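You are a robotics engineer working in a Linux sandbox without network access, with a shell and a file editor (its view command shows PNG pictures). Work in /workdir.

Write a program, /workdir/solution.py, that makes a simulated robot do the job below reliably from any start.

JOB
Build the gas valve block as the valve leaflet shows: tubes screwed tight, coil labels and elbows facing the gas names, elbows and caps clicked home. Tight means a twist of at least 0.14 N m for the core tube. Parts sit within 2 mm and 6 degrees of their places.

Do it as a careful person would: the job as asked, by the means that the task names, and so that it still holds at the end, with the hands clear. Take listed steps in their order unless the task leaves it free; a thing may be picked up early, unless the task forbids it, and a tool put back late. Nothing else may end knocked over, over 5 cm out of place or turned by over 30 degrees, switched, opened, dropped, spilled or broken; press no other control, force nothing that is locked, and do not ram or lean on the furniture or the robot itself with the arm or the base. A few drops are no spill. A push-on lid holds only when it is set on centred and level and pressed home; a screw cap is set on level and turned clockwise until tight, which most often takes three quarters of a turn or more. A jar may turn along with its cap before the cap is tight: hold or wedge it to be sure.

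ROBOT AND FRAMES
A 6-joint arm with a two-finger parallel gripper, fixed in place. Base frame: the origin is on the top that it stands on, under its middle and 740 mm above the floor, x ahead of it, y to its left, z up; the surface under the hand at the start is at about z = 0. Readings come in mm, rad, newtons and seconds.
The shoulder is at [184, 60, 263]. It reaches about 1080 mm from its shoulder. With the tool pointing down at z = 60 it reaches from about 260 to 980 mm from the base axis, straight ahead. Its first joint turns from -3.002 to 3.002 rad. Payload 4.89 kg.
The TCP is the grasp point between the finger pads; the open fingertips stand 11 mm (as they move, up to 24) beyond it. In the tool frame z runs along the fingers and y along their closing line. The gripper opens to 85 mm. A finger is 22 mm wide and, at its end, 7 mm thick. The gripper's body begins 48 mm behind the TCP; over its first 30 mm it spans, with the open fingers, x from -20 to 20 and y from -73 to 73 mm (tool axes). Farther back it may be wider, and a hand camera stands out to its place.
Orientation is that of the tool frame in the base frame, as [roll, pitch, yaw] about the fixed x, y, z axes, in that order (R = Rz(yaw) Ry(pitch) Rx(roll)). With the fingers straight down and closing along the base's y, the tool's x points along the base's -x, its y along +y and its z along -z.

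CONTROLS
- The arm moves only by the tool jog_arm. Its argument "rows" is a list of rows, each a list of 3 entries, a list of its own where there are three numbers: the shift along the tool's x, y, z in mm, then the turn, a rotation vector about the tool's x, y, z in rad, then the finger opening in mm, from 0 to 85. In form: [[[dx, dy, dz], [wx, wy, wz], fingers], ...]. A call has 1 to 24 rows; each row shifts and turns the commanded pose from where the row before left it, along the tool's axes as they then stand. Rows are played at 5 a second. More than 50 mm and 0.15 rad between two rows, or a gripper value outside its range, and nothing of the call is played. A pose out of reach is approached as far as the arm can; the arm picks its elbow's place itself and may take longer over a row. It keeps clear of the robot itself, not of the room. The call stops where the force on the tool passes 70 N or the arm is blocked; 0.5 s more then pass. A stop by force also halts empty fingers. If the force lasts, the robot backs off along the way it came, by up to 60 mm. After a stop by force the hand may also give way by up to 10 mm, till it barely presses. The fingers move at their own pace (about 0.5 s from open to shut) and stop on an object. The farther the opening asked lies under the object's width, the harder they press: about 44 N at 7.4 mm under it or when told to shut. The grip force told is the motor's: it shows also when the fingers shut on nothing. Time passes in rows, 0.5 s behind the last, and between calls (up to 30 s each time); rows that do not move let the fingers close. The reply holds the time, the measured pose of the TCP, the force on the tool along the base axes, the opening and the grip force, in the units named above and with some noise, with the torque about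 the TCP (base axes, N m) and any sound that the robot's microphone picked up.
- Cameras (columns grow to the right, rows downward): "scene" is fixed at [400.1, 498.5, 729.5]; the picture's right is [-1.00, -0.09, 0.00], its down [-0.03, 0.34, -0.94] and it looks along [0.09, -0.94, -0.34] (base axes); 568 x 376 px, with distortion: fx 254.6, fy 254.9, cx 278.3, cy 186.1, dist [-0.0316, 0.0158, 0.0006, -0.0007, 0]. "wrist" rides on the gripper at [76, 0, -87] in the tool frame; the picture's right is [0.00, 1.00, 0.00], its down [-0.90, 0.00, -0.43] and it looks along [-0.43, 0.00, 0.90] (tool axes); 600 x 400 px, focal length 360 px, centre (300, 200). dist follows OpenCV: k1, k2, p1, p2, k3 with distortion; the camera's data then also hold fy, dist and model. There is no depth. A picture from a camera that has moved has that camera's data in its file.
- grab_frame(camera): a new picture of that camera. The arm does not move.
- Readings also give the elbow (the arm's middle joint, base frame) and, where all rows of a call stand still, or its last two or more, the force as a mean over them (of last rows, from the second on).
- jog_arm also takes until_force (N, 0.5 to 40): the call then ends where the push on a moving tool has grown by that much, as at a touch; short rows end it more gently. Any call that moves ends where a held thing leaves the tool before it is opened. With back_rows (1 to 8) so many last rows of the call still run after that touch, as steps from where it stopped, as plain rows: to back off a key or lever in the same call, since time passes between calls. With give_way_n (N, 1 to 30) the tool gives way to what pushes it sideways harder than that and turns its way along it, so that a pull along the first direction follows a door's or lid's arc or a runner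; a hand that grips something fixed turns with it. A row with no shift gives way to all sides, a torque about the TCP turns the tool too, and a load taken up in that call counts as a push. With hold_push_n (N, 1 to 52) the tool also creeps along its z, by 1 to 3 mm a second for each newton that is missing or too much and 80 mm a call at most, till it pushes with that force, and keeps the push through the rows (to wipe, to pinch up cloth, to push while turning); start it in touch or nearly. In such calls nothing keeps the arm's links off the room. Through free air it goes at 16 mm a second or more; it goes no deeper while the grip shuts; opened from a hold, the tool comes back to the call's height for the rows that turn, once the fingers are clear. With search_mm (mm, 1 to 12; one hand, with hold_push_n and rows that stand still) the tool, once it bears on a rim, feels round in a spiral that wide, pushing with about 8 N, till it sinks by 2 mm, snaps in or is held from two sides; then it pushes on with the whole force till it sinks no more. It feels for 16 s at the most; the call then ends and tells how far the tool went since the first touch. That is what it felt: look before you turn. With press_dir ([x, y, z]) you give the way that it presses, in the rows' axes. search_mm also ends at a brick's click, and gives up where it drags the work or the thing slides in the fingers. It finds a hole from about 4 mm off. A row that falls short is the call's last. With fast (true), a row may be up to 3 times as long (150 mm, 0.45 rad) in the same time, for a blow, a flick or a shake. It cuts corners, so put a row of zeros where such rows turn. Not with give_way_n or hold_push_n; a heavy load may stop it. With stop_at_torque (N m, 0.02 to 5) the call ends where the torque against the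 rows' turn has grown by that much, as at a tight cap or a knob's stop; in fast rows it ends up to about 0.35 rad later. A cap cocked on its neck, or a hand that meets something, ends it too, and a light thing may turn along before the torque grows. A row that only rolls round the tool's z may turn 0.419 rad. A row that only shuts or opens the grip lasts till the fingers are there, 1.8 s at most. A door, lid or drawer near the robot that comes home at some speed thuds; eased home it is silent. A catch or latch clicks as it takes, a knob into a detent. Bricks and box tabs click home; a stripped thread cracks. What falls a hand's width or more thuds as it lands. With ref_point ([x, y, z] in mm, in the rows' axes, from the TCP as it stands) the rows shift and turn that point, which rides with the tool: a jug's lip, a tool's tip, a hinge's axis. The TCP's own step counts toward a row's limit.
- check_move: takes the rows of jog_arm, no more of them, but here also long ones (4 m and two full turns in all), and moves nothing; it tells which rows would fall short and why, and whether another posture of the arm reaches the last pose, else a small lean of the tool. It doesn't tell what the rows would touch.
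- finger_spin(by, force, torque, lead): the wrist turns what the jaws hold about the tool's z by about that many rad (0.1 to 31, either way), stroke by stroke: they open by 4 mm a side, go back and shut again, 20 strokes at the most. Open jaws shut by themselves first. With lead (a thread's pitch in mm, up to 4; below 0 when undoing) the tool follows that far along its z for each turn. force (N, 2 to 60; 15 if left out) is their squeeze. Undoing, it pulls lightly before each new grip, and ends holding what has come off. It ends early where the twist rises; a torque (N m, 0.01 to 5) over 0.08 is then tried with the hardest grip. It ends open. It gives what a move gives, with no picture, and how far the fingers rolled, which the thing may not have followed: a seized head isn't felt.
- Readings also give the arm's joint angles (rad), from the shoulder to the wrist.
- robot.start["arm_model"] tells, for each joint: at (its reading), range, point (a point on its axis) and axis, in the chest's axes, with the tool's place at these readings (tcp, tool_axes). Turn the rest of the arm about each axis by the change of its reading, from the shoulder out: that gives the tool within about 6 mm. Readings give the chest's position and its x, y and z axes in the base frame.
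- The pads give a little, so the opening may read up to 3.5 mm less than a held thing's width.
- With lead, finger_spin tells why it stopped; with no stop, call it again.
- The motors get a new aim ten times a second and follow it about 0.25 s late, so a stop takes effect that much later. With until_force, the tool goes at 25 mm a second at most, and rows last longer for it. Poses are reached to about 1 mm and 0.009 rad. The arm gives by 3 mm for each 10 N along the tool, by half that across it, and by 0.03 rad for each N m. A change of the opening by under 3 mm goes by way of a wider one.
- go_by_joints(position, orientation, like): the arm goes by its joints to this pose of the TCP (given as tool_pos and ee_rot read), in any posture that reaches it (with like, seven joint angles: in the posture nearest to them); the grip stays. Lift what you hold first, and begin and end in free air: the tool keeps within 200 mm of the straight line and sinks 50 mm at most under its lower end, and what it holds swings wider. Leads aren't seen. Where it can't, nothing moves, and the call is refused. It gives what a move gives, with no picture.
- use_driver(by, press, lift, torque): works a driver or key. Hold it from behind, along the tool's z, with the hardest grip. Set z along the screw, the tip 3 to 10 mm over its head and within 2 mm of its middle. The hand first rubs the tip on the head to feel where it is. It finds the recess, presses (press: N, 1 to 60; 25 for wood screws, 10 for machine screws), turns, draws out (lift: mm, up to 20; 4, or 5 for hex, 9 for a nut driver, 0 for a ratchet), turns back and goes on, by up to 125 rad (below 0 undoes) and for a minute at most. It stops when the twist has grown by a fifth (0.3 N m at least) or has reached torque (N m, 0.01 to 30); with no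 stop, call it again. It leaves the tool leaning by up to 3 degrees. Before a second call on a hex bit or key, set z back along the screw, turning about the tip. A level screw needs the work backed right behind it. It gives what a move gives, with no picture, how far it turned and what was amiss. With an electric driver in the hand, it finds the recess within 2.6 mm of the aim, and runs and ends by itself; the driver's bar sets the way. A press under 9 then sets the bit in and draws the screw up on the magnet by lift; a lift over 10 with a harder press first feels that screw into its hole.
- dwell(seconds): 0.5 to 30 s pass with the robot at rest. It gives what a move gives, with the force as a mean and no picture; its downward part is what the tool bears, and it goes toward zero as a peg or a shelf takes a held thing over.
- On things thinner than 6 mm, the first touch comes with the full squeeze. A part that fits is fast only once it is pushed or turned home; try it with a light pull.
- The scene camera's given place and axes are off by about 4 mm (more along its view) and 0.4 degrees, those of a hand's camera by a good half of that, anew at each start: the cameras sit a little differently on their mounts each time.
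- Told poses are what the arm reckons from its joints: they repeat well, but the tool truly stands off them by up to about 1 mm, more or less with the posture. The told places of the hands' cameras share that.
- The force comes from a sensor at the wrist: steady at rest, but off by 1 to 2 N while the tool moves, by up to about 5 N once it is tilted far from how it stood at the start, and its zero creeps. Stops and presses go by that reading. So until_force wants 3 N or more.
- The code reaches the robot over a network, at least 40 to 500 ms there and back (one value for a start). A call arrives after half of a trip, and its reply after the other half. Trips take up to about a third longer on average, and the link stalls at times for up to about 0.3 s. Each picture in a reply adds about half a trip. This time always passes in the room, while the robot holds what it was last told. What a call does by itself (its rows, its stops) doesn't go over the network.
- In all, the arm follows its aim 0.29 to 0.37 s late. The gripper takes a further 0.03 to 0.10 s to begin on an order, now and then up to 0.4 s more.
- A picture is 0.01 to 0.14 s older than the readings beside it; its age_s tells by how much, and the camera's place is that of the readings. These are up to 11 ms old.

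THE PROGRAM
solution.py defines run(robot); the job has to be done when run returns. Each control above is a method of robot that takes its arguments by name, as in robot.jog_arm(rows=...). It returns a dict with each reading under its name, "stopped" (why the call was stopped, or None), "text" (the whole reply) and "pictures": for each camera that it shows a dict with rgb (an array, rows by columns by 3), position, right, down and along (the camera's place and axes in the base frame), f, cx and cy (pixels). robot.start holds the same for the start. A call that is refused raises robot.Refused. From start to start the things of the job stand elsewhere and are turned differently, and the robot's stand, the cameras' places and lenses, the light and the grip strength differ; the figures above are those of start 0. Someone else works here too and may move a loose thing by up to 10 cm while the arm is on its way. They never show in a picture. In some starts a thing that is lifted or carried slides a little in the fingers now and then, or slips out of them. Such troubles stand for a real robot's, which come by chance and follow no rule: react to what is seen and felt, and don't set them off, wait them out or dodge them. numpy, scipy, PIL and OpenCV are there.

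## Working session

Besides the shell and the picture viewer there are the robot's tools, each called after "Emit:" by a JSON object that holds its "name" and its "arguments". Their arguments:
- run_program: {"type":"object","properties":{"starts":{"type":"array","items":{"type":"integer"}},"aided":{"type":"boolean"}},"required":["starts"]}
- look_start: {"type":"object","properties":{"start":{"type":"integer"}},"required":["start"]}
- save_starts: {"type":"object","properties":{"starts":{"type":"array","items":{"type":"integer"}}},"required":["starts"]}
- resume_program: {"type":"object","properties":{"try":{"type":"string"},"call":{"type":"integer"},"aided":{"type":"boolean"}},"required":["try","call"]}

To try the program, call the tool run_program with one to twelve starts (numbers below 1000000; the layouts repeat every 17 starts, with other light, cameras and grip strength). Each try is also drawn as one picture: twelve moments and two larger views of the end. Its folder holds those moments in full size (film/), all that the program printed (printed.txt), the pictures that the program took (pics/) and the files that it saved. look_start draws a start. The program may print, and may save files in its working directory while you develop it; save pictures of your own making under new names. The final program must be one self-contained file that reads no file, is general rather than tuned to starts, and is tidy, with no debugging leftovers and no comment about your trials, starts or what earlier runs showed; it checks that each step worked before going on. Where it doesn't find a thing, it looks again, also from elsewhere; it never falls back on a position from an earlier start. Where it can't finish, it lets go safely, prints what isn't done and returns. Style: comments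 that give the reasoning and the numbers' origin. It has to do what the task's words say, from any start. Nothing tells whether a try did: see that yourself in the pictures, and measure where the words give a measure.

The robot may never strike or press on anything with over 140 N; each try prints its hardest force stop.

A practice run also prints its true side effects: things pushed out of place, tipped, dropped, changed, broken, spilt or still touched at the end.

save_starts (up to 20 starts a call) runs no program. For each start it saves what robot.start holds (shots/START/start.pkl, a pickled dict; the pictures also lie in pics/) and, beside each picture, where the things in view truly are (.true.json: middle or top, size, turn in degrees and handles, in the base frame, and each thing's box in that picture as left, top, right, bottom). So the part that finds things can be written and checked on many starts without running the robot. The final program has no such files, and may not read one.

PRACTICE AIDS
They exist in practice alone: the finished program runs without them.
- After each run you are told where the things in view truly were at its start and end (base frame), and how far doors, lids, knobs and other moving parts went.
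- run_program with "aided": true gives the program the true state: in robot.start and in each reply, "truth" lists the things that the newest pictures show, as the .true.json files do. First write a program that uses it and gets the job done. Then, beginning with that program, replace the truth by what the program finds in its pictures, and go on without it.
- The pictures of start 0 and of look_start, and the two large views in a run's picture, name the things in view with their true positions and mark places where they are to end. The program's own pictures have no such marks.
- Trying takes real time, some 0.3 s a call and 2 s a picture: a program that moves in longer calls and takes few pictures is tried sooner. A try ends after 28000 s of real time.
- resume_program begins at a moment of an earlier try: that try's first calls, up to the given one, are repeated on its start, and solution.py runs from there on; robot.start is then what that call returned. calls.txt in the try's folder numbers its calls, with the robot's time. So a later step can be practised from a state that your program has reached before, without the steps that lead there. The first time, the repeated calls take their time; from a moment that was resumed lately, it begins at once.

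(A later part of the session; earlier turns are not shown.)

```bash
cd /workdir && cat src/s3* src/s4*
```

```text
# ---------------------------------------------------------------------------------------------
# The things of the job. Sizes are those of the parts, measured in hand-camera pictures.
# The block's frame: origin on the bench under the middle of its top, x from the green to the blue
# station, y away from the gas names. Each part's frame stands as it does when it is fitted.
# ---------------------------------------------------------------------------------------------

STATIONS = {'green': -66., 'red': 0., 'blue': 66.}
BLOCK_TOP, PORT_Y, BORE_Y = 43., -22., 20.
BLOCK = (Box((-102, -42, 0), (102, 42, BLOCK_TOP)), Box((-120, -56, 0), (120, 60, 8)),
         *(Round(5.5, 8, 13, at=(x, y, 0)) for x in (-111, 111) for y in (-26, 30)))
BLOCK_MARKS = (Box((-102, -42, BLOCK_TOP - .01), (102, 42, BLOCK_TOP)),
               *(Round(radius, BLOCK_TOP, BLOCK_TOP, at=(x, y, 0))
                 for x in STATIONS.values() for radius, y in ((12.9, PORT_Y), (10.15, BORE_Y))))
PLUNGER_RACK = (Box((-80, -90, 0), (80, 90, 19)),)
COIL_RACK = (Box((-90, -75, 0), (90, 75, 5)),
             *(Round(radius, 5, top, at=(x, -44, 0)) for x in (-62, 0, 62) for radius, top in ((8, 11.5), (3.7, 16))))
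LEAFLET = (Tent(-211, 211),)
LEAFLET_FACE = (Box((-210, 0, 0), (210, .1, 297)),)


class Kind:
    """A sort of part: its shape, the colour that gives it away, the ways it can lie on a level top, and
    the turns after which it looks much the same."""

    def __init__(self, name, shape, colour, rests, twins, is_round=False):
        self.name, self.shape, self.colour, self.twins, self.is_round = name, shape, colour, twins, is_round
        self.skin = surface_of(shape, 1.2)
        self.colours = np.array([solid.colour for solid in shape])[
            np.argmin([solid.distance(self.skin) - .001 * k for k, solid in enumerate(shape)], 0)]
        self.middle = self.skin[self.colours == colour].mean(0)
        self.rests = [self.laid(turn) for turn in rests]

    def laid(self, turn):
        """The pose with these axes that stands on z = 0 with its middle over the origin."""
        x, y, _ = turn[:3, :3] @ self.middle
        return pose(turn[:3, :3], (-x, -y, -(self.skin @ turn[2, :3]).min()))


def elbow_kind(colour):
    """The origin is where the hose's axis (along -y) meets the stem's (along -z)."""
    shape = (Round(3.9, -23, -9, 'steel'), Round(7, -22, -7, colour, axis=1), Round(7.5, -24.5, -22, 'dark', axis=1),
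             Box((-8, -8, -10), (8, 8, 8), colour, 1.5))
    rests = [spin(1, 90), spin(1, -90), spin(0, 37), spin(0, -90), spin(0, 90), spin(0, 180)]
    return Kind(colour + ' elbow', shape, colour, rests, [spin(1, angle) for angle in (90, 180, 270)])


PLUNGER = Kind('plunger', (Round(5.95, 1.7, 40, 'steel', (0, 1.3)), Round(5.7, 0, 1.7, 'dark')), 'steel',
               [pose(), spin(0, 90), spin(0, 180)], [shift(z=40) @ spin(0, 180)], True)
TUBE = Kind('core tube', (Round(9.3, 0, 6.8, 'yellow'), Round(14.05, 6.8, 18.6, 'yellow'),
                          Round(8.5, 18.6, 51.7, 'steel', (0, 1.3)), Round(4.5, 51.7, 60, 'steel', (0, 1)),
                          Round(6.3, 0, 0, 'hole')), 'yellow', [pose(), spin(0, 99.5)], [], True)
CAP = Kind('cap', (Round(11.1, 0, 12.5, 'yellow', (0, 1.3)), Round(5, 0, 0, 'hole')), 'yellow',
           [pose(), spin(0, 90), spin(0, 180)], [shift(z=12.5) @ spin(0, 180)], True)
COIL = Kind('coil', (Box((-16, -18, 0), (16, 18, 34), 'dark', 1.5), Box((-10.5, 17, 5), (10.5, 21, 29), 'dark'),
                     *(Box((x - .6, 21, 14.5), (x + .6, 29, 20.5), 'yellow') for x in (-6.9, 0, 6.9)),
                     Box((-12, -18.05, 8.5), (12, -18, 25.5), 'light'), Round(9.5, 0, 0, 'hole'), Round(9.5, 34, 34, 'hole')),
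            'dark', [pose(), spin(1, 180), spin(1, 90), spin(1, -90), spin(0, 90), spin(0, -53), spin(0, -127)],
            [shift(z=17) @ pose(turn) @ shift(z=-17) for turn in Rotation.create_group('O').as_matrix()])
OVERTURNED = shift(z=17) @ spin(1, 180) @ shift(z=-17)  # a coil is the same this way up, but for its print
ELBOWS = {colour: elbow_kind(colour) for colour in STATIONS}
STOCK = {COIL: 3, **{kind: 1 for kind in ELBOWS.values()}, TUBE: 3, CAP: 3, PLUNGER: 3}


class Part(Body):
    """A part at a pose, with the score and the shares of its edges and colour that the pictures bore out."""

    def __init__(self, kind, at, score=0., edges=0., colour=0.):
        super().__init__(kind.shape, at)
        self.kind, self.score, self.edges, self.colour = kind, score, edges, colour
        self.clicked = False

    @property
    def plausible(self):
        return self.edges > .52 and self.colour > .1

    @property
    def middle(self):
        return apply(self.pose, self.hull.middle)

    def overlaps(self, other):
        return other.distance(apply(self.pose, surface_of(self.shape))).min() < -2.5


# The robot's own foot in the base frame: a raised plate, the camera mast and the first joint's housing.
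STAND = Body((Box((-120, -215, 65), (152, 130, 97)), Round(36, 0, 1200, at=(-82, -166, 0)),
              Round(80, 0, 330, at=(60, 0, 0))), pose())
# ---------------------------------------------------------------------------------------------
# Pictures, and fitting shapes to them
# ---------------------------------------------------------------------------------------------

def ramp(x, low, high):
    return np.clip((x - low) / (high - low), 0, 1)


def blur(image, sigma):
    return cv2.GaussianBlur(image, (0, 0), sigma)


def sample(image, pixels):
    """The image's values at an array of pixels (two leading axes); zero outside."""
    if not pixels.size:
        return np.zeros(pixels.shape[:2] + image.shape[2:])
    return cv2.remap(image, pixels.astype(np.float32), None, cv2.INTER_LINEAR)


class Picture:
    def __init__(self, frame):
        self.told = self.pose = pose(np.c_[frame['right'], frame['down'], frame['along']], frame['position'])
        self.focal = np.array([frame['f'], frame.get('fy', frame['f'])])
        self.centre = np.array([frame['cx'], frame['cy']]) - .5
        self.distortion = frame.get('dist')
        # Brightness, red over green and blue over green, as logarithms: shadows change only the first.
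        logs = np.log(blur(frame['rgb'].astype(np.float32), .7) + 10)
        self.tones = np.dstack([logs.mean(2), logs[..., 0] - logs[..., 1], logs[..., 2] - logs[..., 1]])
        self.size = np.array(logs.shape[1::-1])

    @property
    def eye(self):
        return self.pose[:3, 3]

    def project(self, points):
        local = (points - self.eye) @ self.pose[:3, :3]
        flat = local[..., :2] / np.maximum(local[..., 2:], 1e-2)
        if self.distortion is not None:
            r2 = np.minimum((flat * flat).sum(-1, keepdims=True), 4)
            flat = flat * (1 + self.distortion[0] * r2 + self.distortion[1] * r2 * r2)
        return np.clip(flat * self.focal + self.centre, -9e3, 9e3)

    def silhouette(self, solids, at, grow):
        """A mask of where these solids show, grown by some mm."""
        mask = np.zeros(self.size[::-1], np.uint8)
        for solid in solids:
            points = surface_of((solid,), 20.)
            points = apply(at, points + grow * np.sign(points - points.mean(0)))
            points = points[(points - self.eye) @ self.pose[:3, 2] > 8]
            if len(points) > 2:
                cv2.fillConvexPoly(mask, cv2.convexHull(np.rint(self.project(points)).astype(np.int32)), 1)
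        return mask > 0

    def woody(self):
        """Pixels in the range of colours that the bench has under any of the lights."""
        return (abs(self.tones[..., 1] - .2) < .16) & (abs(self.tones[..., 2] + .36) < .17)


class Look(Picture):
    """A hand-camera picture with its colour and edge maps. Colours are taken relative to the bench's wood."""

    def __init__(self, frame, tool, opening, wood=None, correction=np.zeros(6)):
        super().__init__(frame)
        self.tool, self.pose = tool, nudged(self.told, correction)
        self.clear = ~self.silhouette(finger_shape(round(opening)), tool, 0.) & ~self.silhouette(STAND.shape, pose(), 2.)
        self.clear[[0, -1]] = self.clear[:, [0, -1]] = False
        woody = self.woody() & self.clear
        own = np.median(self.tones[woody if woody.mean() > .03 else self.clear], 0)
        self.wood = own if wood is None else np.r_[own[0], wood[1:]]
        level, a, b = np.moveaxis(self.tones - self.wood.astype(np.float32), 2, 0)
        # Relative to wood, (a, b) is about (-.16, .27) for anything grey, (0, -.6) for the caps, (0, -.35) for
        # brass, and (.6, .15), (-.8, -.2), (-.5, .75) for the red, green and blue elbows.
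        red, green, blue = ramp(a - .3 * np.abs(b), .12, .3), ramp(np.minimum(-a - .6 * b, -a), .15, .4), ramp(b, .38, .55)
        plain = (1 - red) * (1 - green) * (1 - blue)
        grey = ramp(b, .06, .18) * plain
        dark = ramp(-level, .25, .55) * ramp(b, -.05, .1) * plain
        maps = {'red': red, 'green': green, 'blue': blue, 'yellow': ramp(-b, .08, .25) * plain, 'dark': dark,
                'steel': grey * ramp(level, -.9, -.5), 'light': ramp(level, -.8, -.4) * plain,
                'hole': ramp(-level, .2, .7), 'wood': 1 - ramp(np.hypot(a, b), .09, .17)}
        self.maps = {colour: shown * self.clear for colour, shown in maps.items()}
        # Edges as doubled angles, so that the channels add up whatever their sign.
        channels = self.tones * np.float32([1, 2, 1.2])
        dx, dy = (cv2.Sobel(channels, cv2.CV_32F, i, 1 - i, scale=1 / 8) for i in (1, 0))
        self.edges = np.dstack([(dx * dx - dy * dy).sum(2), 2 * (dx * dy).sum(2)])
        sharp = self.edges * (self.clear / ((dx * dx + dy * dy).sum(2) + np.float32(FAINT_EDGE ** 2)))[..., None]
        # A coarse search steps by 2 mm, so it gets the edges' directions blurred by half of that.
        soft = blur(sharp, self.focal[0] / max(self.eye[2], 100))
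        self.directions = [edges.reshape(-1, 2) for edges in (sharp, soft * self.clear[..., None])]
        self.counted = self.clear.copy()

    def blank(self, furniture, parts):
        """Makes these parts and the furniture's edges count for nothing, so that only what is new stands out."""
        known = np.zeros(self.clear.shape, np.uint8)
        for body in furniture:
            known.ravel()[self.index(self.project(apply(body.pose, outline(body.shape, body.pose, self)[0])))] = 1
        self.counted &= cv2.dilate(known, np.ones((7, 7), np.uint8)) == 0
        for part in parts:
            self.counted &= ~self.silhouette(part.shape, part.pose, 1.5)
        for image in self.maps.values():
            image *= self.counted
        for edges in self.directions:
            edges *= self.counted.reshape(-1, 1)

    def normals(self, points, ways):
        """The pixels of points on edges, and the edges' normals there."""
        pixels = self.project(points)
        along = unit(self.project(points + .1 * ways) - pixels)
        return pixels, along[:, ::-1] * [-1, 1]

    def index(self, pixels):
        pixels = np.clip(np.rint(pixels), 0, self.size - 1).astype(int)
        return pixels[..., 1] * self.size[0] + pixels[..., 0]

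    def match(self, points, ways, reach):
        """For points on edges: how far (px) the picture's edge lies across each, with what weight, and
        how that distance changes as the point moves."""
        pixels, normals = self.normals(points, ways)
        steps = np.linspace(-2.5, 2.5, 21) * reach
        edges = sample(self.edges, pixels[:, None] + normals[:, None] * steps[:, None])
        strength = np.maximum((edges * doubled(normals)[:, None]).sum(2), 0)
        peak = strength.max(1) + 1e-12
        votes = (strength / peak[:, None]) ** 1.5 * np.exp(-.5 * (steps / reach) ** 2)
        offsets = votes @ steps / (votes.sum(1) + 1e-9)
        weights = peak / (peak + FAINT_EDGE ** 2) * self.clear.ravel()[self.index(pixels)] / (1 + (offsets / reach) ** 2)
        local = (points - self.eye) @ self.pose[:3, :3]
        slopes = np.c_[normals, -(normals * local[:, :2]).sum(1) / local[:, 2]] * self.focal[0] / local[:, 2:]
        return offsets, weights, slopes @ self.pose[:3, :3].T


FAINT_EDGE = .015  # change of the logarithms per pixel; grain and wood figure stay under a third of it
EDGE_STEP, PATCH = 1.5, 2.5  # mm between a model's edge points and between its colour points


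def doubled(normals):
    x, y = normals.T
    return np.float32([x * x - y * y, 2 * x * y]).T


def unhidden(bodies, points, eye):
    """Which points are seen from eye past these bodies."""
    depths = np.array([.6, 1.2, 2.2, 3.5, 5, 7, 10, 13, 17, 21, 26, 32, 39, 47, 56, 66, 78])
    rays = points[:, None] + unit(eye - points)[:, None] * depths[:, None]
    return ~np.any([body.holds(rays).any(1) for body in bodies] + [np.zeros(len(points), bool)], 0)


@lru_cache(8192)
def edges_from(shape, eye):
    """The edge points of a shape that are seen from eye, about evenly spaced in the picture, and their
    directions; all in the shape's frame."""
    points, ways = map(np.vstack, zip(*[solid.edges(np.array(eye), EDGE_STEP) for solid in shape]))
    lengths = np.linalg.norm(np.cross(ways, unit(eye - points)), axis=1)
    kept = np.diff(np.floor(np.cumsum(lengths)), prepend=0) > 0
    points, ways = points[kept], ways[kept]
    seen = unhidden([Body(shape, pose())], points, eye)
    return points[seen], ways[seen]


@lru_cache(8192)
def patches_from(kind, eye):
    """Evenly spread points of a part's skin as seen from eye, in its own frame, and their colours."""
    ray = unit(np.array(eye) - kind.middle)
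    side = unit(cross(ray, np.eye(3)[np.argmin(np.abs(ray))]))
    flat = kind.skin @ np.c_[side, cross(ray, side)] / PATCH
    cells = np.rint(flat)
    near = np.nonzero(np.linalg.norm(flat - cells, axis=1) < .38)[0]
    near = near[np.argsort(-kind.skin[near] @ ray)]
    front = near[np.unique(cells[near] @ [1, 999], return_index=True)[1]]
    return kind.skin[front], kind.colours[front]


def eye_of(at, look, coarse):
    """The camera's place in a thing's frame, rounded so that the views of it can be used again."""
    eye = apply(inverse(at), look.eye)
    return tuple(unit(np.rint(unit(eye - [0, 0, 15]) * 5)) * 260 + [0, 0, 15] if coarse else np.rint(eye / 4) * 4)


def outline(shape, at, look, others=(), coarse=False):
    """The edge points of a shape that a look shows past the other bodies, and their directions."""
    points, ways = edges_from(shape, eye_of(at, look, coarse))
    seen = unhidden(others, apply(at, points), look.eye) if others else slice(None)
    return points[seen], ways[seen]


# How much of its colour a point must show to speak for the part, and what the point then counts. Steel
# mirrors the wood, so little is asked of it; holes may show anything that lies behind them.
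COLOUR_RULES = {'steel': (.25, .5), 'hole': (.4, .7), 'light': (.5, 1.)}


def rate(kind, at, looks, others=(), shifts=np.zeros((1, 3)), coarse=False):
    """How well a part at this pose, moved by each shift, explains the looks.

    Returns the scores (matched edge and colour points less unmatched ones, per look), and the shares
    of matched edges and of the part's telling colour."""
    sums = np.zeros((5, len(shifts)))
    middle = apply(at, kind.middle)
    for look in looks:
        moves = np.rint(look.project(middle + shifts) - look.project(middle)).astype(int) @ [[1], [look.size[0]]]
        points, ways = outline(kind.shape, at, look, others, coarse)
        pixels, normals = look.normals(apply(at, points), ways @ at[:3, :3].T)
        index = look.index(pixels) + moves
        agree = look.directions[coarse].take(index, 0, mode='clip').reshape(len(shifts), -1) @ doubled(normals).ravel()
        count = look.counted.take(index, mode='clip').sum(1)
        sums[:3] += agree - .25 * count, agree, count
        patches, colours = patches_from(kind, eye_of(at, look, coarse))
        patches = apply(at, patches)
        seen = unhidden(others, patches, look.eye) if others else True
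        index = look.index(look.project(patches))
        for colour in {solid.colour for solid in kind.shape}:
            own = index[(colours == colour) & seen] + moves
            shown, count = (image.take(own, mode='clip').sum(1) for image in (look.maps[colour], look.counted))
            least, worth = COLOUR_RULES.get(colour, (.5, 1.))
            sums[0] += worth * (shown - least * count)
            if colour == kind.colour:
                sums[3:] += shown, count
    return sums[0] / len(looks), sums[1] / (sums[2] + 1), sums[3] / (sums[4] + 1)


LEVEL = np.eye(6)[[0, 1, 5]]  # the motions of a thing that lies on a level top: x, y and yaw
FREE = np.eye(6)


def fit(shape, at, looks, motions=LEVEL, others=(), reaches=(3, 2, 2, 1.4, 1.4, 1, 1, 1), coarse=False):
    """Moves a shape by the given motions (rows of shift and turn, base axes) till its edges lie on the looks'."""
    for k, reach in enumerate(reaches):
        if k % 4 == 0:
            outlines = [outline(shape, at, look, others, coarse) for look in looks]
        pivot = apply(at, (shape[0].low + shape[0].high) / 2)
        # The damping stands for a doubt of 1 mm and 0.1 rad per step against about a pixel per point.
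        normal, push = motions @ np.diag([1, 1, 1, 100, 100, 100.]) @ motions.T, np.zeros(len(motions))
        for look, (points, ways) in zip(looks, outlines):
            points = apply(at, points)
            offsets, weights, slopes = look.match(points, ways @ at[:3, :3].T, reach)
            rows = np.c_[slopes, np.cross(points - pivot, slopes)] @ motions.T
            normal += rows.T @ (rows * weights[:, None])
            push += rows.T @ (weights * offsets)
        step = 1.3 * np.linalg.solve(normal, push) @ motions
        at = pose(Rotation.from_rotvec(step[3:]).as_matrix(), pivot + step[:3]) @ shift(*-pivot) @ at
    return at


def matched(shape, at, look, others=()):
    """The share of a shape's edges in view that lie on edges of the look."""
    points, ways = outline(shape, at, look, others)
    points = apply(at, points)
    weights = look.match(points, ways @ at[:3, :3].T, 1.5)[1]
    return weights.sum() / (look.clear.ravel()[look.index(look.project(points))].sum() + 1)


def label_reading(at, looks):
    """Above zero if the coil's "24 V" reads upright, below if upside down, zero if no look shows it.

    The space before the V lies 2.5 mm right of the label's middle, and the 4 as far to the left."""
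    x, z = np.meshgrid(np.linspace(1.6, 3.4, 4), np.linspace(14, 20, 7))
    reading = 0.
    for look in looks:
        ray = apply(inverse(at), look.eye) - (0, -18, 17)
        space, four, blank = (look.project(apply(at, np.dstack([side * x, 0 * x - 18, height])))
                              for side, height in ((1, z), (-1, z), (2, 0 * z + 11)))
        if -ray[1] > .3 * np.linalg.norm(ray) and sample(look.maps['light'], blank).mean() > .7:
            reading += (sample(look.tones, space) - sample(look.tones, four))[..., 0].mean()
    return reading


def upright_or_not(kind, at, looks):
    """The pose, turned over if it is a coil's and the looks show its label upside down."""
    return at @ OVERTURNED if kind is COIL and label_reading(at, looks) < -.1 else at


def rated(kind, at, looks, others=()):
    return Part(kind, at, *np.ravel(rate(kind, at, looks, others)))


def clearly_best(parts):
    """The first of these fits, unless one of the freer ones after it explains the looks clearly better."""
    best = max(parts, key=lambda part: part.score)
    return best if best.score > parts[0].score + .1 * abs(parts[0].score) + 2 else parts[0]


def spot_block(pictures, cell=4.):
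    """How clearly a green, a red and a blue disc show in a row at the block's height, and its rough pose by them."""
    x, y = np.meshgrid(np.arange(-700, 1100, cell), np.arange(-1000, 1000, cell))
    plan = 0
    for picture in pictures:
        logs = picture.tones * np.float32([0, 1, 1])
        purity = np.dstack([logs[..., k] - np.delete(logs, k, 2).max(2) for k in range(3)])
        plan += blur(sample(purity, picture.project(np.dstack([x, y, np.full(x.shape, BLOCK_TOP)]))), 4 / cell)

    def seen(k, at, dx, dy):
        move = -apply(at, (dx, dy, 0)) / cell
        return cv2.warpAffine(plan[..., k], np.float32([[1, 0, move[0]], [0, 1, move[1]]]), x.shape[::-1])

    best = (-np.inf, None)
    for yaw in range(0, 360, 4):
        turn = spin(2, yaw)
        score = np.min([seen(k, turn, along, 0) - np.max([seen(k, turn, along + dx, dy).clip(0) for dx, dy in
                                                          ((33, 0), (-33, 0), (0, 30))], 0)
                        for k, along in enumerate(STATIONS.values())], 0)
        i = np.unravel_index(score.argmax(), score.shape)
        if score[i] > best[0]:
            best = (score[i], shift(x[i], y[i]) @ turn @ shift(y=-PORT_Y))
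    return best


def calibrate(block, looks, correction):
    """Fits the block's top and the camera's true seat on the hand to looks from several sides and heights.

    Returns the block's pose, the correction to the camera's told pose, and the share of matched edges."""
    for reach in (4, 4, 3, 3, 2, 2, 1.5, 1.5) + (1,) * 10:
        # The block stands at z = 0 within half a millimetre; the camera's told seat is good to a few
        # millimetres and 0.004 rad. The weights allow for errors that all points share.
        prior = np.r_[0, 0, 300, 0, [.5] * 3, [3e5] * 3]
        normal, push = np.diag(prior + 1), -prior * np.r_[block[:3, 3], 0, correction]
        for look in looks:
            points, ways = outline(BLOCK_MARKS, block, look)
            points = apply(block, points)
            offsets, weights, slopes = look.match(points, ways @ block[:3, :3].T, reach)
            axes = look.pose[:3, :3]
            rows = np.c_[slopes, np.cross(points - block[:3, 3], slopes)[:, 2],
                         -slopes @ axes, -np.cross(points - look.eye, slopes) @ axes]
            normal += rows.T @ (rows * weights[:, None])
            push += rows.T @ (weights * offsets)
        step = 1.2 * np.linalg.solve(normal, push)
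        block = shift(*step[:3]) @ block @ spin(2, np.degrees(step[3]))
        correction = correction + step[4:]
        for look in looks:
            look.pose = nudged(look.told, correction)
    return block, correction, np.mean([matched(BLOCK_MARKS, block, look) for look in looks])
```

```bash
cd /workdir && cat src/s5*
```

```text
# ---------------------------------------------------------------------------------------------
# What the robot knows of the bench, and how it finds it in pictures
# ---------------------------------------------------------------------------------------------

def bench_cover(block, looks, height):
    """A plan of what is not wood (+0.5), wood (-0.5) or unseen (0) at a height.

    On the bench itself one look that shows wood is proof enough; higher up the looks are averaged."""
    points = Ground.points(block, height)
    pixels = [look.project(points) for look in looks]
    seen = np.array([sample(look.clear.astype(np.float32), p) > .99 for look, p in zip(looks, pixels)])
    wood = np.array([sample(look.maps['wood'], p) for look, p in zip(looks, pixels)]) * seen
    return np.float32((.5 - (wood.sum(0) / seen.sum(0).clip(1) if height else wood.max(0))) * seen.any(0))


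def find_rectangle(cover, size, low, high):
    """The pose in the plan of the rectangle, with its middle between low and high, that stands out best."""
    best = (-np.inf, None)
    for yaw in np.arange(-30, 31, 1.5):
        points = Ground.points(spin(2, yaw))[..., :2]
        turned = sample(cover, (points - Ground.low[:2]) / Ground.CELL)
        inner, whole, outer = (cv2.boxFilter(turned, -1, [int((side + band) / Ground.CELL) | 1 for side in size],
                                             normalize=False) for band in (-16, 0, 16))
        score = (2 * whole - inner - outer) * ((points > low) & (points < high)).all(2)
        i = np.unravel_index(score.argmax(), score.shape)
        if score[i] > best[0]:
            best = (score[i], spin(2, yaw) @ shift(Ground.X[i], Ground.Y[i]))
    return best[1]


def spots(look, kind):
    """The rays through the blobs of a kind's colour and size in a look, with their strengths."""
    size = (7 if kind is COIL else 3.5) * look.focal[0] / look.eye[2] / 2
    shown = cv2.resize(look.maps[kind.colour], None, fx=.5, fy=.5, interpolation=cv2.INTER_AREA)
    response = blur(shown, size) - .7 * blur(shown, 4 * size)
    peaks = (response == ndimage.maximum_filter(response, int(6 * size))) & (response > (.15 if kind is PLUNGER else .35))
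    rows, columns = np.nonzero(peaks)
    flat = (2 * np.c_[columns, rows] + .5 - look.centre) / look.focal
    return zip(response[rows, columns], unit(np.c_[flat, np.ones(len(flat))] @ look.pose[:3, :3].T))


def all_turns(kind):
    """Turns that cover all the ways a part could be turned, about 11 degrees apart if it is round and else 20."""
    count = 340 if kind.is_round else 100
    ways = [spin(2, 137.5 * k) @ spin(1, np.degrees(np.arccos(1 - (2 * k + 1) / count))) for k in range(count)]
    return [way @ spin(2, roll) for way in ways for roll in range(0, 360, 360 if kind.is_round else 20)]


LEVEL_SHIFTS = np.array(list(itertools.product(np.arange(-8, 9, 2.), np.arange(-8, 9, 2.), [0])))
FREE_SHIFTS = np.array(list(itertools.product(np.arange(-10, 11, 2.5), repeat=3)))


class World:
    def __init__(self, block):
        self.block = Body(BLOCK, block)
        self.racks, self.loose, self.fitted = [], [], []
        # Till it has been surveyed, all that may stand on the bench is one lump, with the leaflets behind it.
        self.wall = Body((Box((-2000, 370, 0), (2000, 900, 2000)), Box((-1100, 150, 0), (-680, 400, 500))), block)
        self.clutter = Body((Box((-600, -320, 0), (1200, 250, 100)),), block)
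        self.leaflet = Body((Tent(-320, 1000),), block @ shift(y=130))

    def bodies(self, but=None):
        return [body for body in (self.block, self.wall, self.leaflet, self.clutter, *self.racks, *self.loose, *self.fitted)
                if body is not but]

    def around(self, point, but=None, within=70):
        """The things near a point; by default those that may hide some of a part there."""
        return [body for body in (self.block, *self.racks, *self.loose, *self.fitted)
                if body is not but and body.hull.distance(body.local(point)) < within]

    def on_block(self, part):
        return (np.abs(self.block.local(part.middle)[:2]) < BLOCK[0].half[:2]).all()

    def move_block(self, at):
        """Moves the block, and with it all that stands in it."""
        for part in filter(self.on_block, self.loose + self.fitted):
            part.pose = at @ inverse(self.block.pose) @ part.pose
        self.block.pose = at

    def map_bench(self, looks):
        """Finds the racks beside the block, the leaflet behind it, and what else covers the bench."""
        block = self.block.pose
        covers = {height: bench_cover(block, looks, height) for height in (0, 5, 19)}
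        self.racks = []
        for shape, low, high in ((PLUNGER_RACK, (-450, -200), (-150, 200)), (COIL_RACK, (150, -200), (420, 200))):
            at = block @ find_rectangle(covers[shape[0].high[2]], 2 * shape[0].half[:2], low, high)
            self.racks.append(Body(shape, fit(shape[:1], at, [look for look in looks if apart(look.pose, at) < 550])))
        foot = block @ find_rectangle(covers[0], (420, 190), (-250, 150), (250, 400)) @ shift(y=-95)
        face = fit(LEAFLET_FACE, foot @ spin(0, -Tent.LEAN), [look for look in looks if apart(look.pose, foot) < 550])
        self.leaflet = Body(LEAFLET, face @ spin(0, Tent.LEAN) @ shift(y=-2))
        points = Ground.points(block, 1.)
        covered = ndimage.binary_closing(covers[0] > .1, iterations=6) | (covers[0] == 0) & (Ground.Y > 150)
        for body in (self.block, self.leaflet, *self.racks):
            covered &= body.hull.distance(body.local(points)) > 10
        # No part is 60 mm across, so what is wider than that is something else.
        covered = cv2.morphologyEx(covered.astype(np.uint8), cv2.MORPH_OPEN, np.ones((30, 30), np.uint8)) > 0
        self.clutter = Body((Ground(covered),), block)

    def in_sight(self, point, eye):
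        ray = point + np.outer(np.arange(25, np.linalg.norm(eye - point), 8), unit(eye - point))
        return not any(body.holds(ray).any() for body in (STAND, self.block, self.leaflet))

    def showing(self, point, looks, most=4):
        """The nearest of the looks that show a point."""
        star = point + 10 * np.r_[np.eye(3), -np.eye(3)]
        clear = [look for look in looks if look.clear.ravel()[look.index(look.project(star))].all()
                 and self.in_sight(point, look.eye)]
        return sorted(clear, key=lambda look: np.linalg.norm(look.eye - point))[:most]

    def floors(self, point):
        """The heights of the level tops on which a part at this place could stand; on the plunger rack
        also that of a tube's foot in one of its holes."""
        heights, lowest = [0.], 0.
        for body in (self.block, *self.racks):
            for top in (solid for solid in body.shape if isinstance(solid, Box)):
                beyond = (np.abs(body.local(point) - top.middle) - top.half)[:2].max()
                heights += [top.high[2]] * int(beyond < 8)
                lowest = max(lowest, top.high[2] * (beyond < -8))
        return [height for height in heights if height >= lowest] + [19 - 6.8] * int(lowest == 19)

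    def settle(self, kind, at, looks, but=None):
        """The part fitted from this pose: lying as it does, or any way if that explains the looks clearly better."""
        others = self.around(apply(at, kind.middle), but)
        poses = [fit(kind.shape, at, looks, LEVEL, others)]
        if len(looks) > 1:
            poses.append(fit(kind.shape, poses[0], looks, FREE, others, (4, 3, 3, 2, 2, 2, 1.4, 1.4, 1, 1, 1, 1)))
        if kind.is_round:  # nothing shows a turn about its axis, so a fit must not add one
            poses = [pointed(pose(at[:3, :3], fitted[:3, 3]), fitted[:3, 2]) for fitted in poses]
        return clearly_best([rated(kind, upright_or_not(kind, fitted, looks), looks, others) for fitted in poses])

    def search(self, kind, eye, ray, looks):
        """The best of all the ways in which a part of this kind could lie on a ray."""
        def point_at(height):
            return eye + ray * (height - eye[2]) / ray[2]

        floors = [floor for floor in (0, 5, 8, 19 - 6.8, 19, BLOCK_TOP) if floor in self.floors(point_at(floor + 12))]
        views = self.showing(point_at(min(floors) + 15), looks) if floors else []
        tries = []
        for rest, floor in itertools.product(kind.rests, floors if views else ()):
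            x, y, _ = point_at(floor + apply(rest, kind.middle)[2])
            poses = [shift(x, y, floor) @ spin(2, yaw) @ rest
                     for yaw in range(0, 360, 360 if kind.is_round and abs(rest[2, 2]) > .99 else 15)]
            scores = np.array([rate(kind, at, views[:3], (), LEVEL_SHIFTS, True)[0] for at in poses])
            best = scores.max(1)
            tries += [(best[k], shift(*LEVEL_SHIFTS[scores[k].argmax()]) @ poses[k])
                      for k in np.nonzero((best >= np.roll(best, 1)) & (best >= np.roll(best, -1)))[0]]
        tries = sorted(tries, key=lambda entry: -entry[0])[:10]
        poses = [fit(kind.shape, at, views, reaches=(3, 2, 2, 1.4), coarse=True)
                 for score, at in tries if score > .6 * tries[0][0] + 3]
        return self.best_twin(self.best_of(kind, poses, views), views) if poses else None

    def search_freely(self, kind, point, looks):
        """The best of all the ways in which a part of this kind could lean or hang near a point."""
        views = self.showing(point, looks)
        poses = [shift(*point) @ turn @ shift(*-kind.middle) for turn in all_turns(kind)]
        scores = [rate(kind, at, views[:3], (), FREE_SHIFTS, True)[0] for at in poses]
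        tries = sorted(zip(scores, poses), key=lambda entry: -entry[0].max())[:12]
        poses = [fit(kind.shape, shift(*FREE_SHIFTS[score.argmax()]) @ at, views, FREE, coarse=True) for score, at in tries]
        return self.best_twin(self.best_of(kind, poses, views), views)

    def best_of(self, kind, poses, looks):
        poses = sorted(poses, key=lambda at: -rate(kind, at, looks)[0][0])[:3]
        # Parts are laid out standing, so the other ways of lying need a little more proof.
        return max((self.settle(kind, at, looks) for at in poses),
                   key=lambda part: part.score * (1.04 if part.pose[2, 2] > .9 else 1))

    def best_twin(self, part, looks):
        return self.best_of(part.kind, [part.pose] + [part.pose @ twin for twin in part.kind.twins], looks)

    def recheck(self, looks, parts):
        """Refits those of these loose parts that the looks show. Any no longer there are forgotten and returned."""
        gone = []
        for part in list(parts):
            views = [look for look in self.showing(part.middle, looks)
                     if unhidden(self.around(part.middle, part), part.middle[None], look.eye)[0]]
            if not views:
                continue
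            seen = self.settle(part.kind, part.pose, views, part)
            # Where a part has gone, a fit finds a fifth of its edges at the most.
            if seen.edges > .38 and seen.colour > .1 and np.linalg.norm(seen.middle - part.middle) < 6:
                part.pose = seen.pose
            else:
                self.loose.remove(part)
                gone.append(part)
        return gone

    def lacking(self, kind):
        return STOCK[kind] - sum(part.kind is kind for part in self.loose + self.fitted)

    def blank_known(self, looks):
        face = Body(LEAFLET_FACE, self.leaflet.pose @ spin(0, -Tent.LEAN))
        for look in looks:
            look.blank([self.block, Body(BLOCK_MARKS, self.block.pose), *self.racks], [face, *self.loose, *self.fitted])

    def is_new(self, part):
        return self.lacking(part.kind) > 0 and not any(part.overlaps(other) for other in self.loose + self.fitted)

    def lying(self, kind, looks):
        """Unknown parts of a kind that seem to lie on the bench or on a rack, the surest first."""
        blobs = [(*blob, look) for look in looks for blob in spots(look, kind)]
        # The block bears all the colours, and the racks are as grey as steel.
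        known = [self.leaflet, self.block, *self.racks * (kind is PLUNGER), *self.loose, *self.fitted]
        found, sure, tried = [], [], []
        for _, ray, look in sorted(blobs, key=lambda blob: -blob[0]):
            path = look.eye + np.outer(np.arange(110, -1, -3) - look.eye[2], ray / ray[2])
            x, y = self.block.local(path[-1])[:2]
            if (abs(x) > 570 or not -400 < y < 330 or self.clutter.distance(path[-1:])[0] < 3
                    or any(body.distance(path).min() < 3 for body in known + sure)
                    or any(np.linalg.norm(path - point, axis=1).min() < 8 for point in tried)):
                continue
            tried.append(path[-5])
            part = self.search(kind, look.eye, ray, looks)
            if part and part.plausible:
                found.append(part)
                sure += [part] * int(part.edges > .6)
            if len(sure) >= self.lacking(kind):
                break
        return sorted(found, key=lambda part: -part.edges - .2 * part.colour)

    def likely_places(self, kind, looks):
        """Points over the bench where the looks agree on edges and on the kind's colour, the likeliest first."""
        grid = np.stack(np.meshgrid(np.arange(-570, 570, 5.), np.arange(-400, 330, 5.), np.arange(5, 106, 5.)), -1)
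        points = apply(self.block.pose, grid.reshape(len(grid), -1, 3))
        shown, seen = 0, 1
        for look in looks:
            size = 5 * look.focal[0] / look.eye[2]
            edges = np.linalg.norm(look.directions[1], axis=1).reshape(look.clear.shape)
            sign = np.sqrt(blur(look.maps[kind.colour], size) * blur(edges, size))
            votes = sample(np.dstack([sign, blur(np.float32(look.counted), size)]), look.project(points))
            shown, seen = shown + votes[..., 0], seen + votes[..., 1]
        likely = (shown / seen).reshape(grid.shape[:3])
        peaks = (likely == ndimage.maximum_filter(likely, 5)) & (likely > .15)
        points = apply(self.block.pose, grid[peaks][np.argsort(-likely[peaks])])
        return points[np.min([body.distance(points) for body in (STAND, *self.bodies())], 0) > -5]

    def fallen(self, kind, looks):
        """Unknown parts of a kind in any attitude, on or against anything, the surest first."""
        shown = (point for point in self.likely_places(kind, looks) if len(self.showing(point, looks)) > 1)
        found = [self.search_freely(kind, point, looks) for point in itertools.islice(shown, 12 if kind.is_round else 4)]
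        # These get a closer look, so less is asked of them here.
        return sorted((part for part in found if part.edges > .45 and part.colour > .1), key=lambda part: -part.edges)
```

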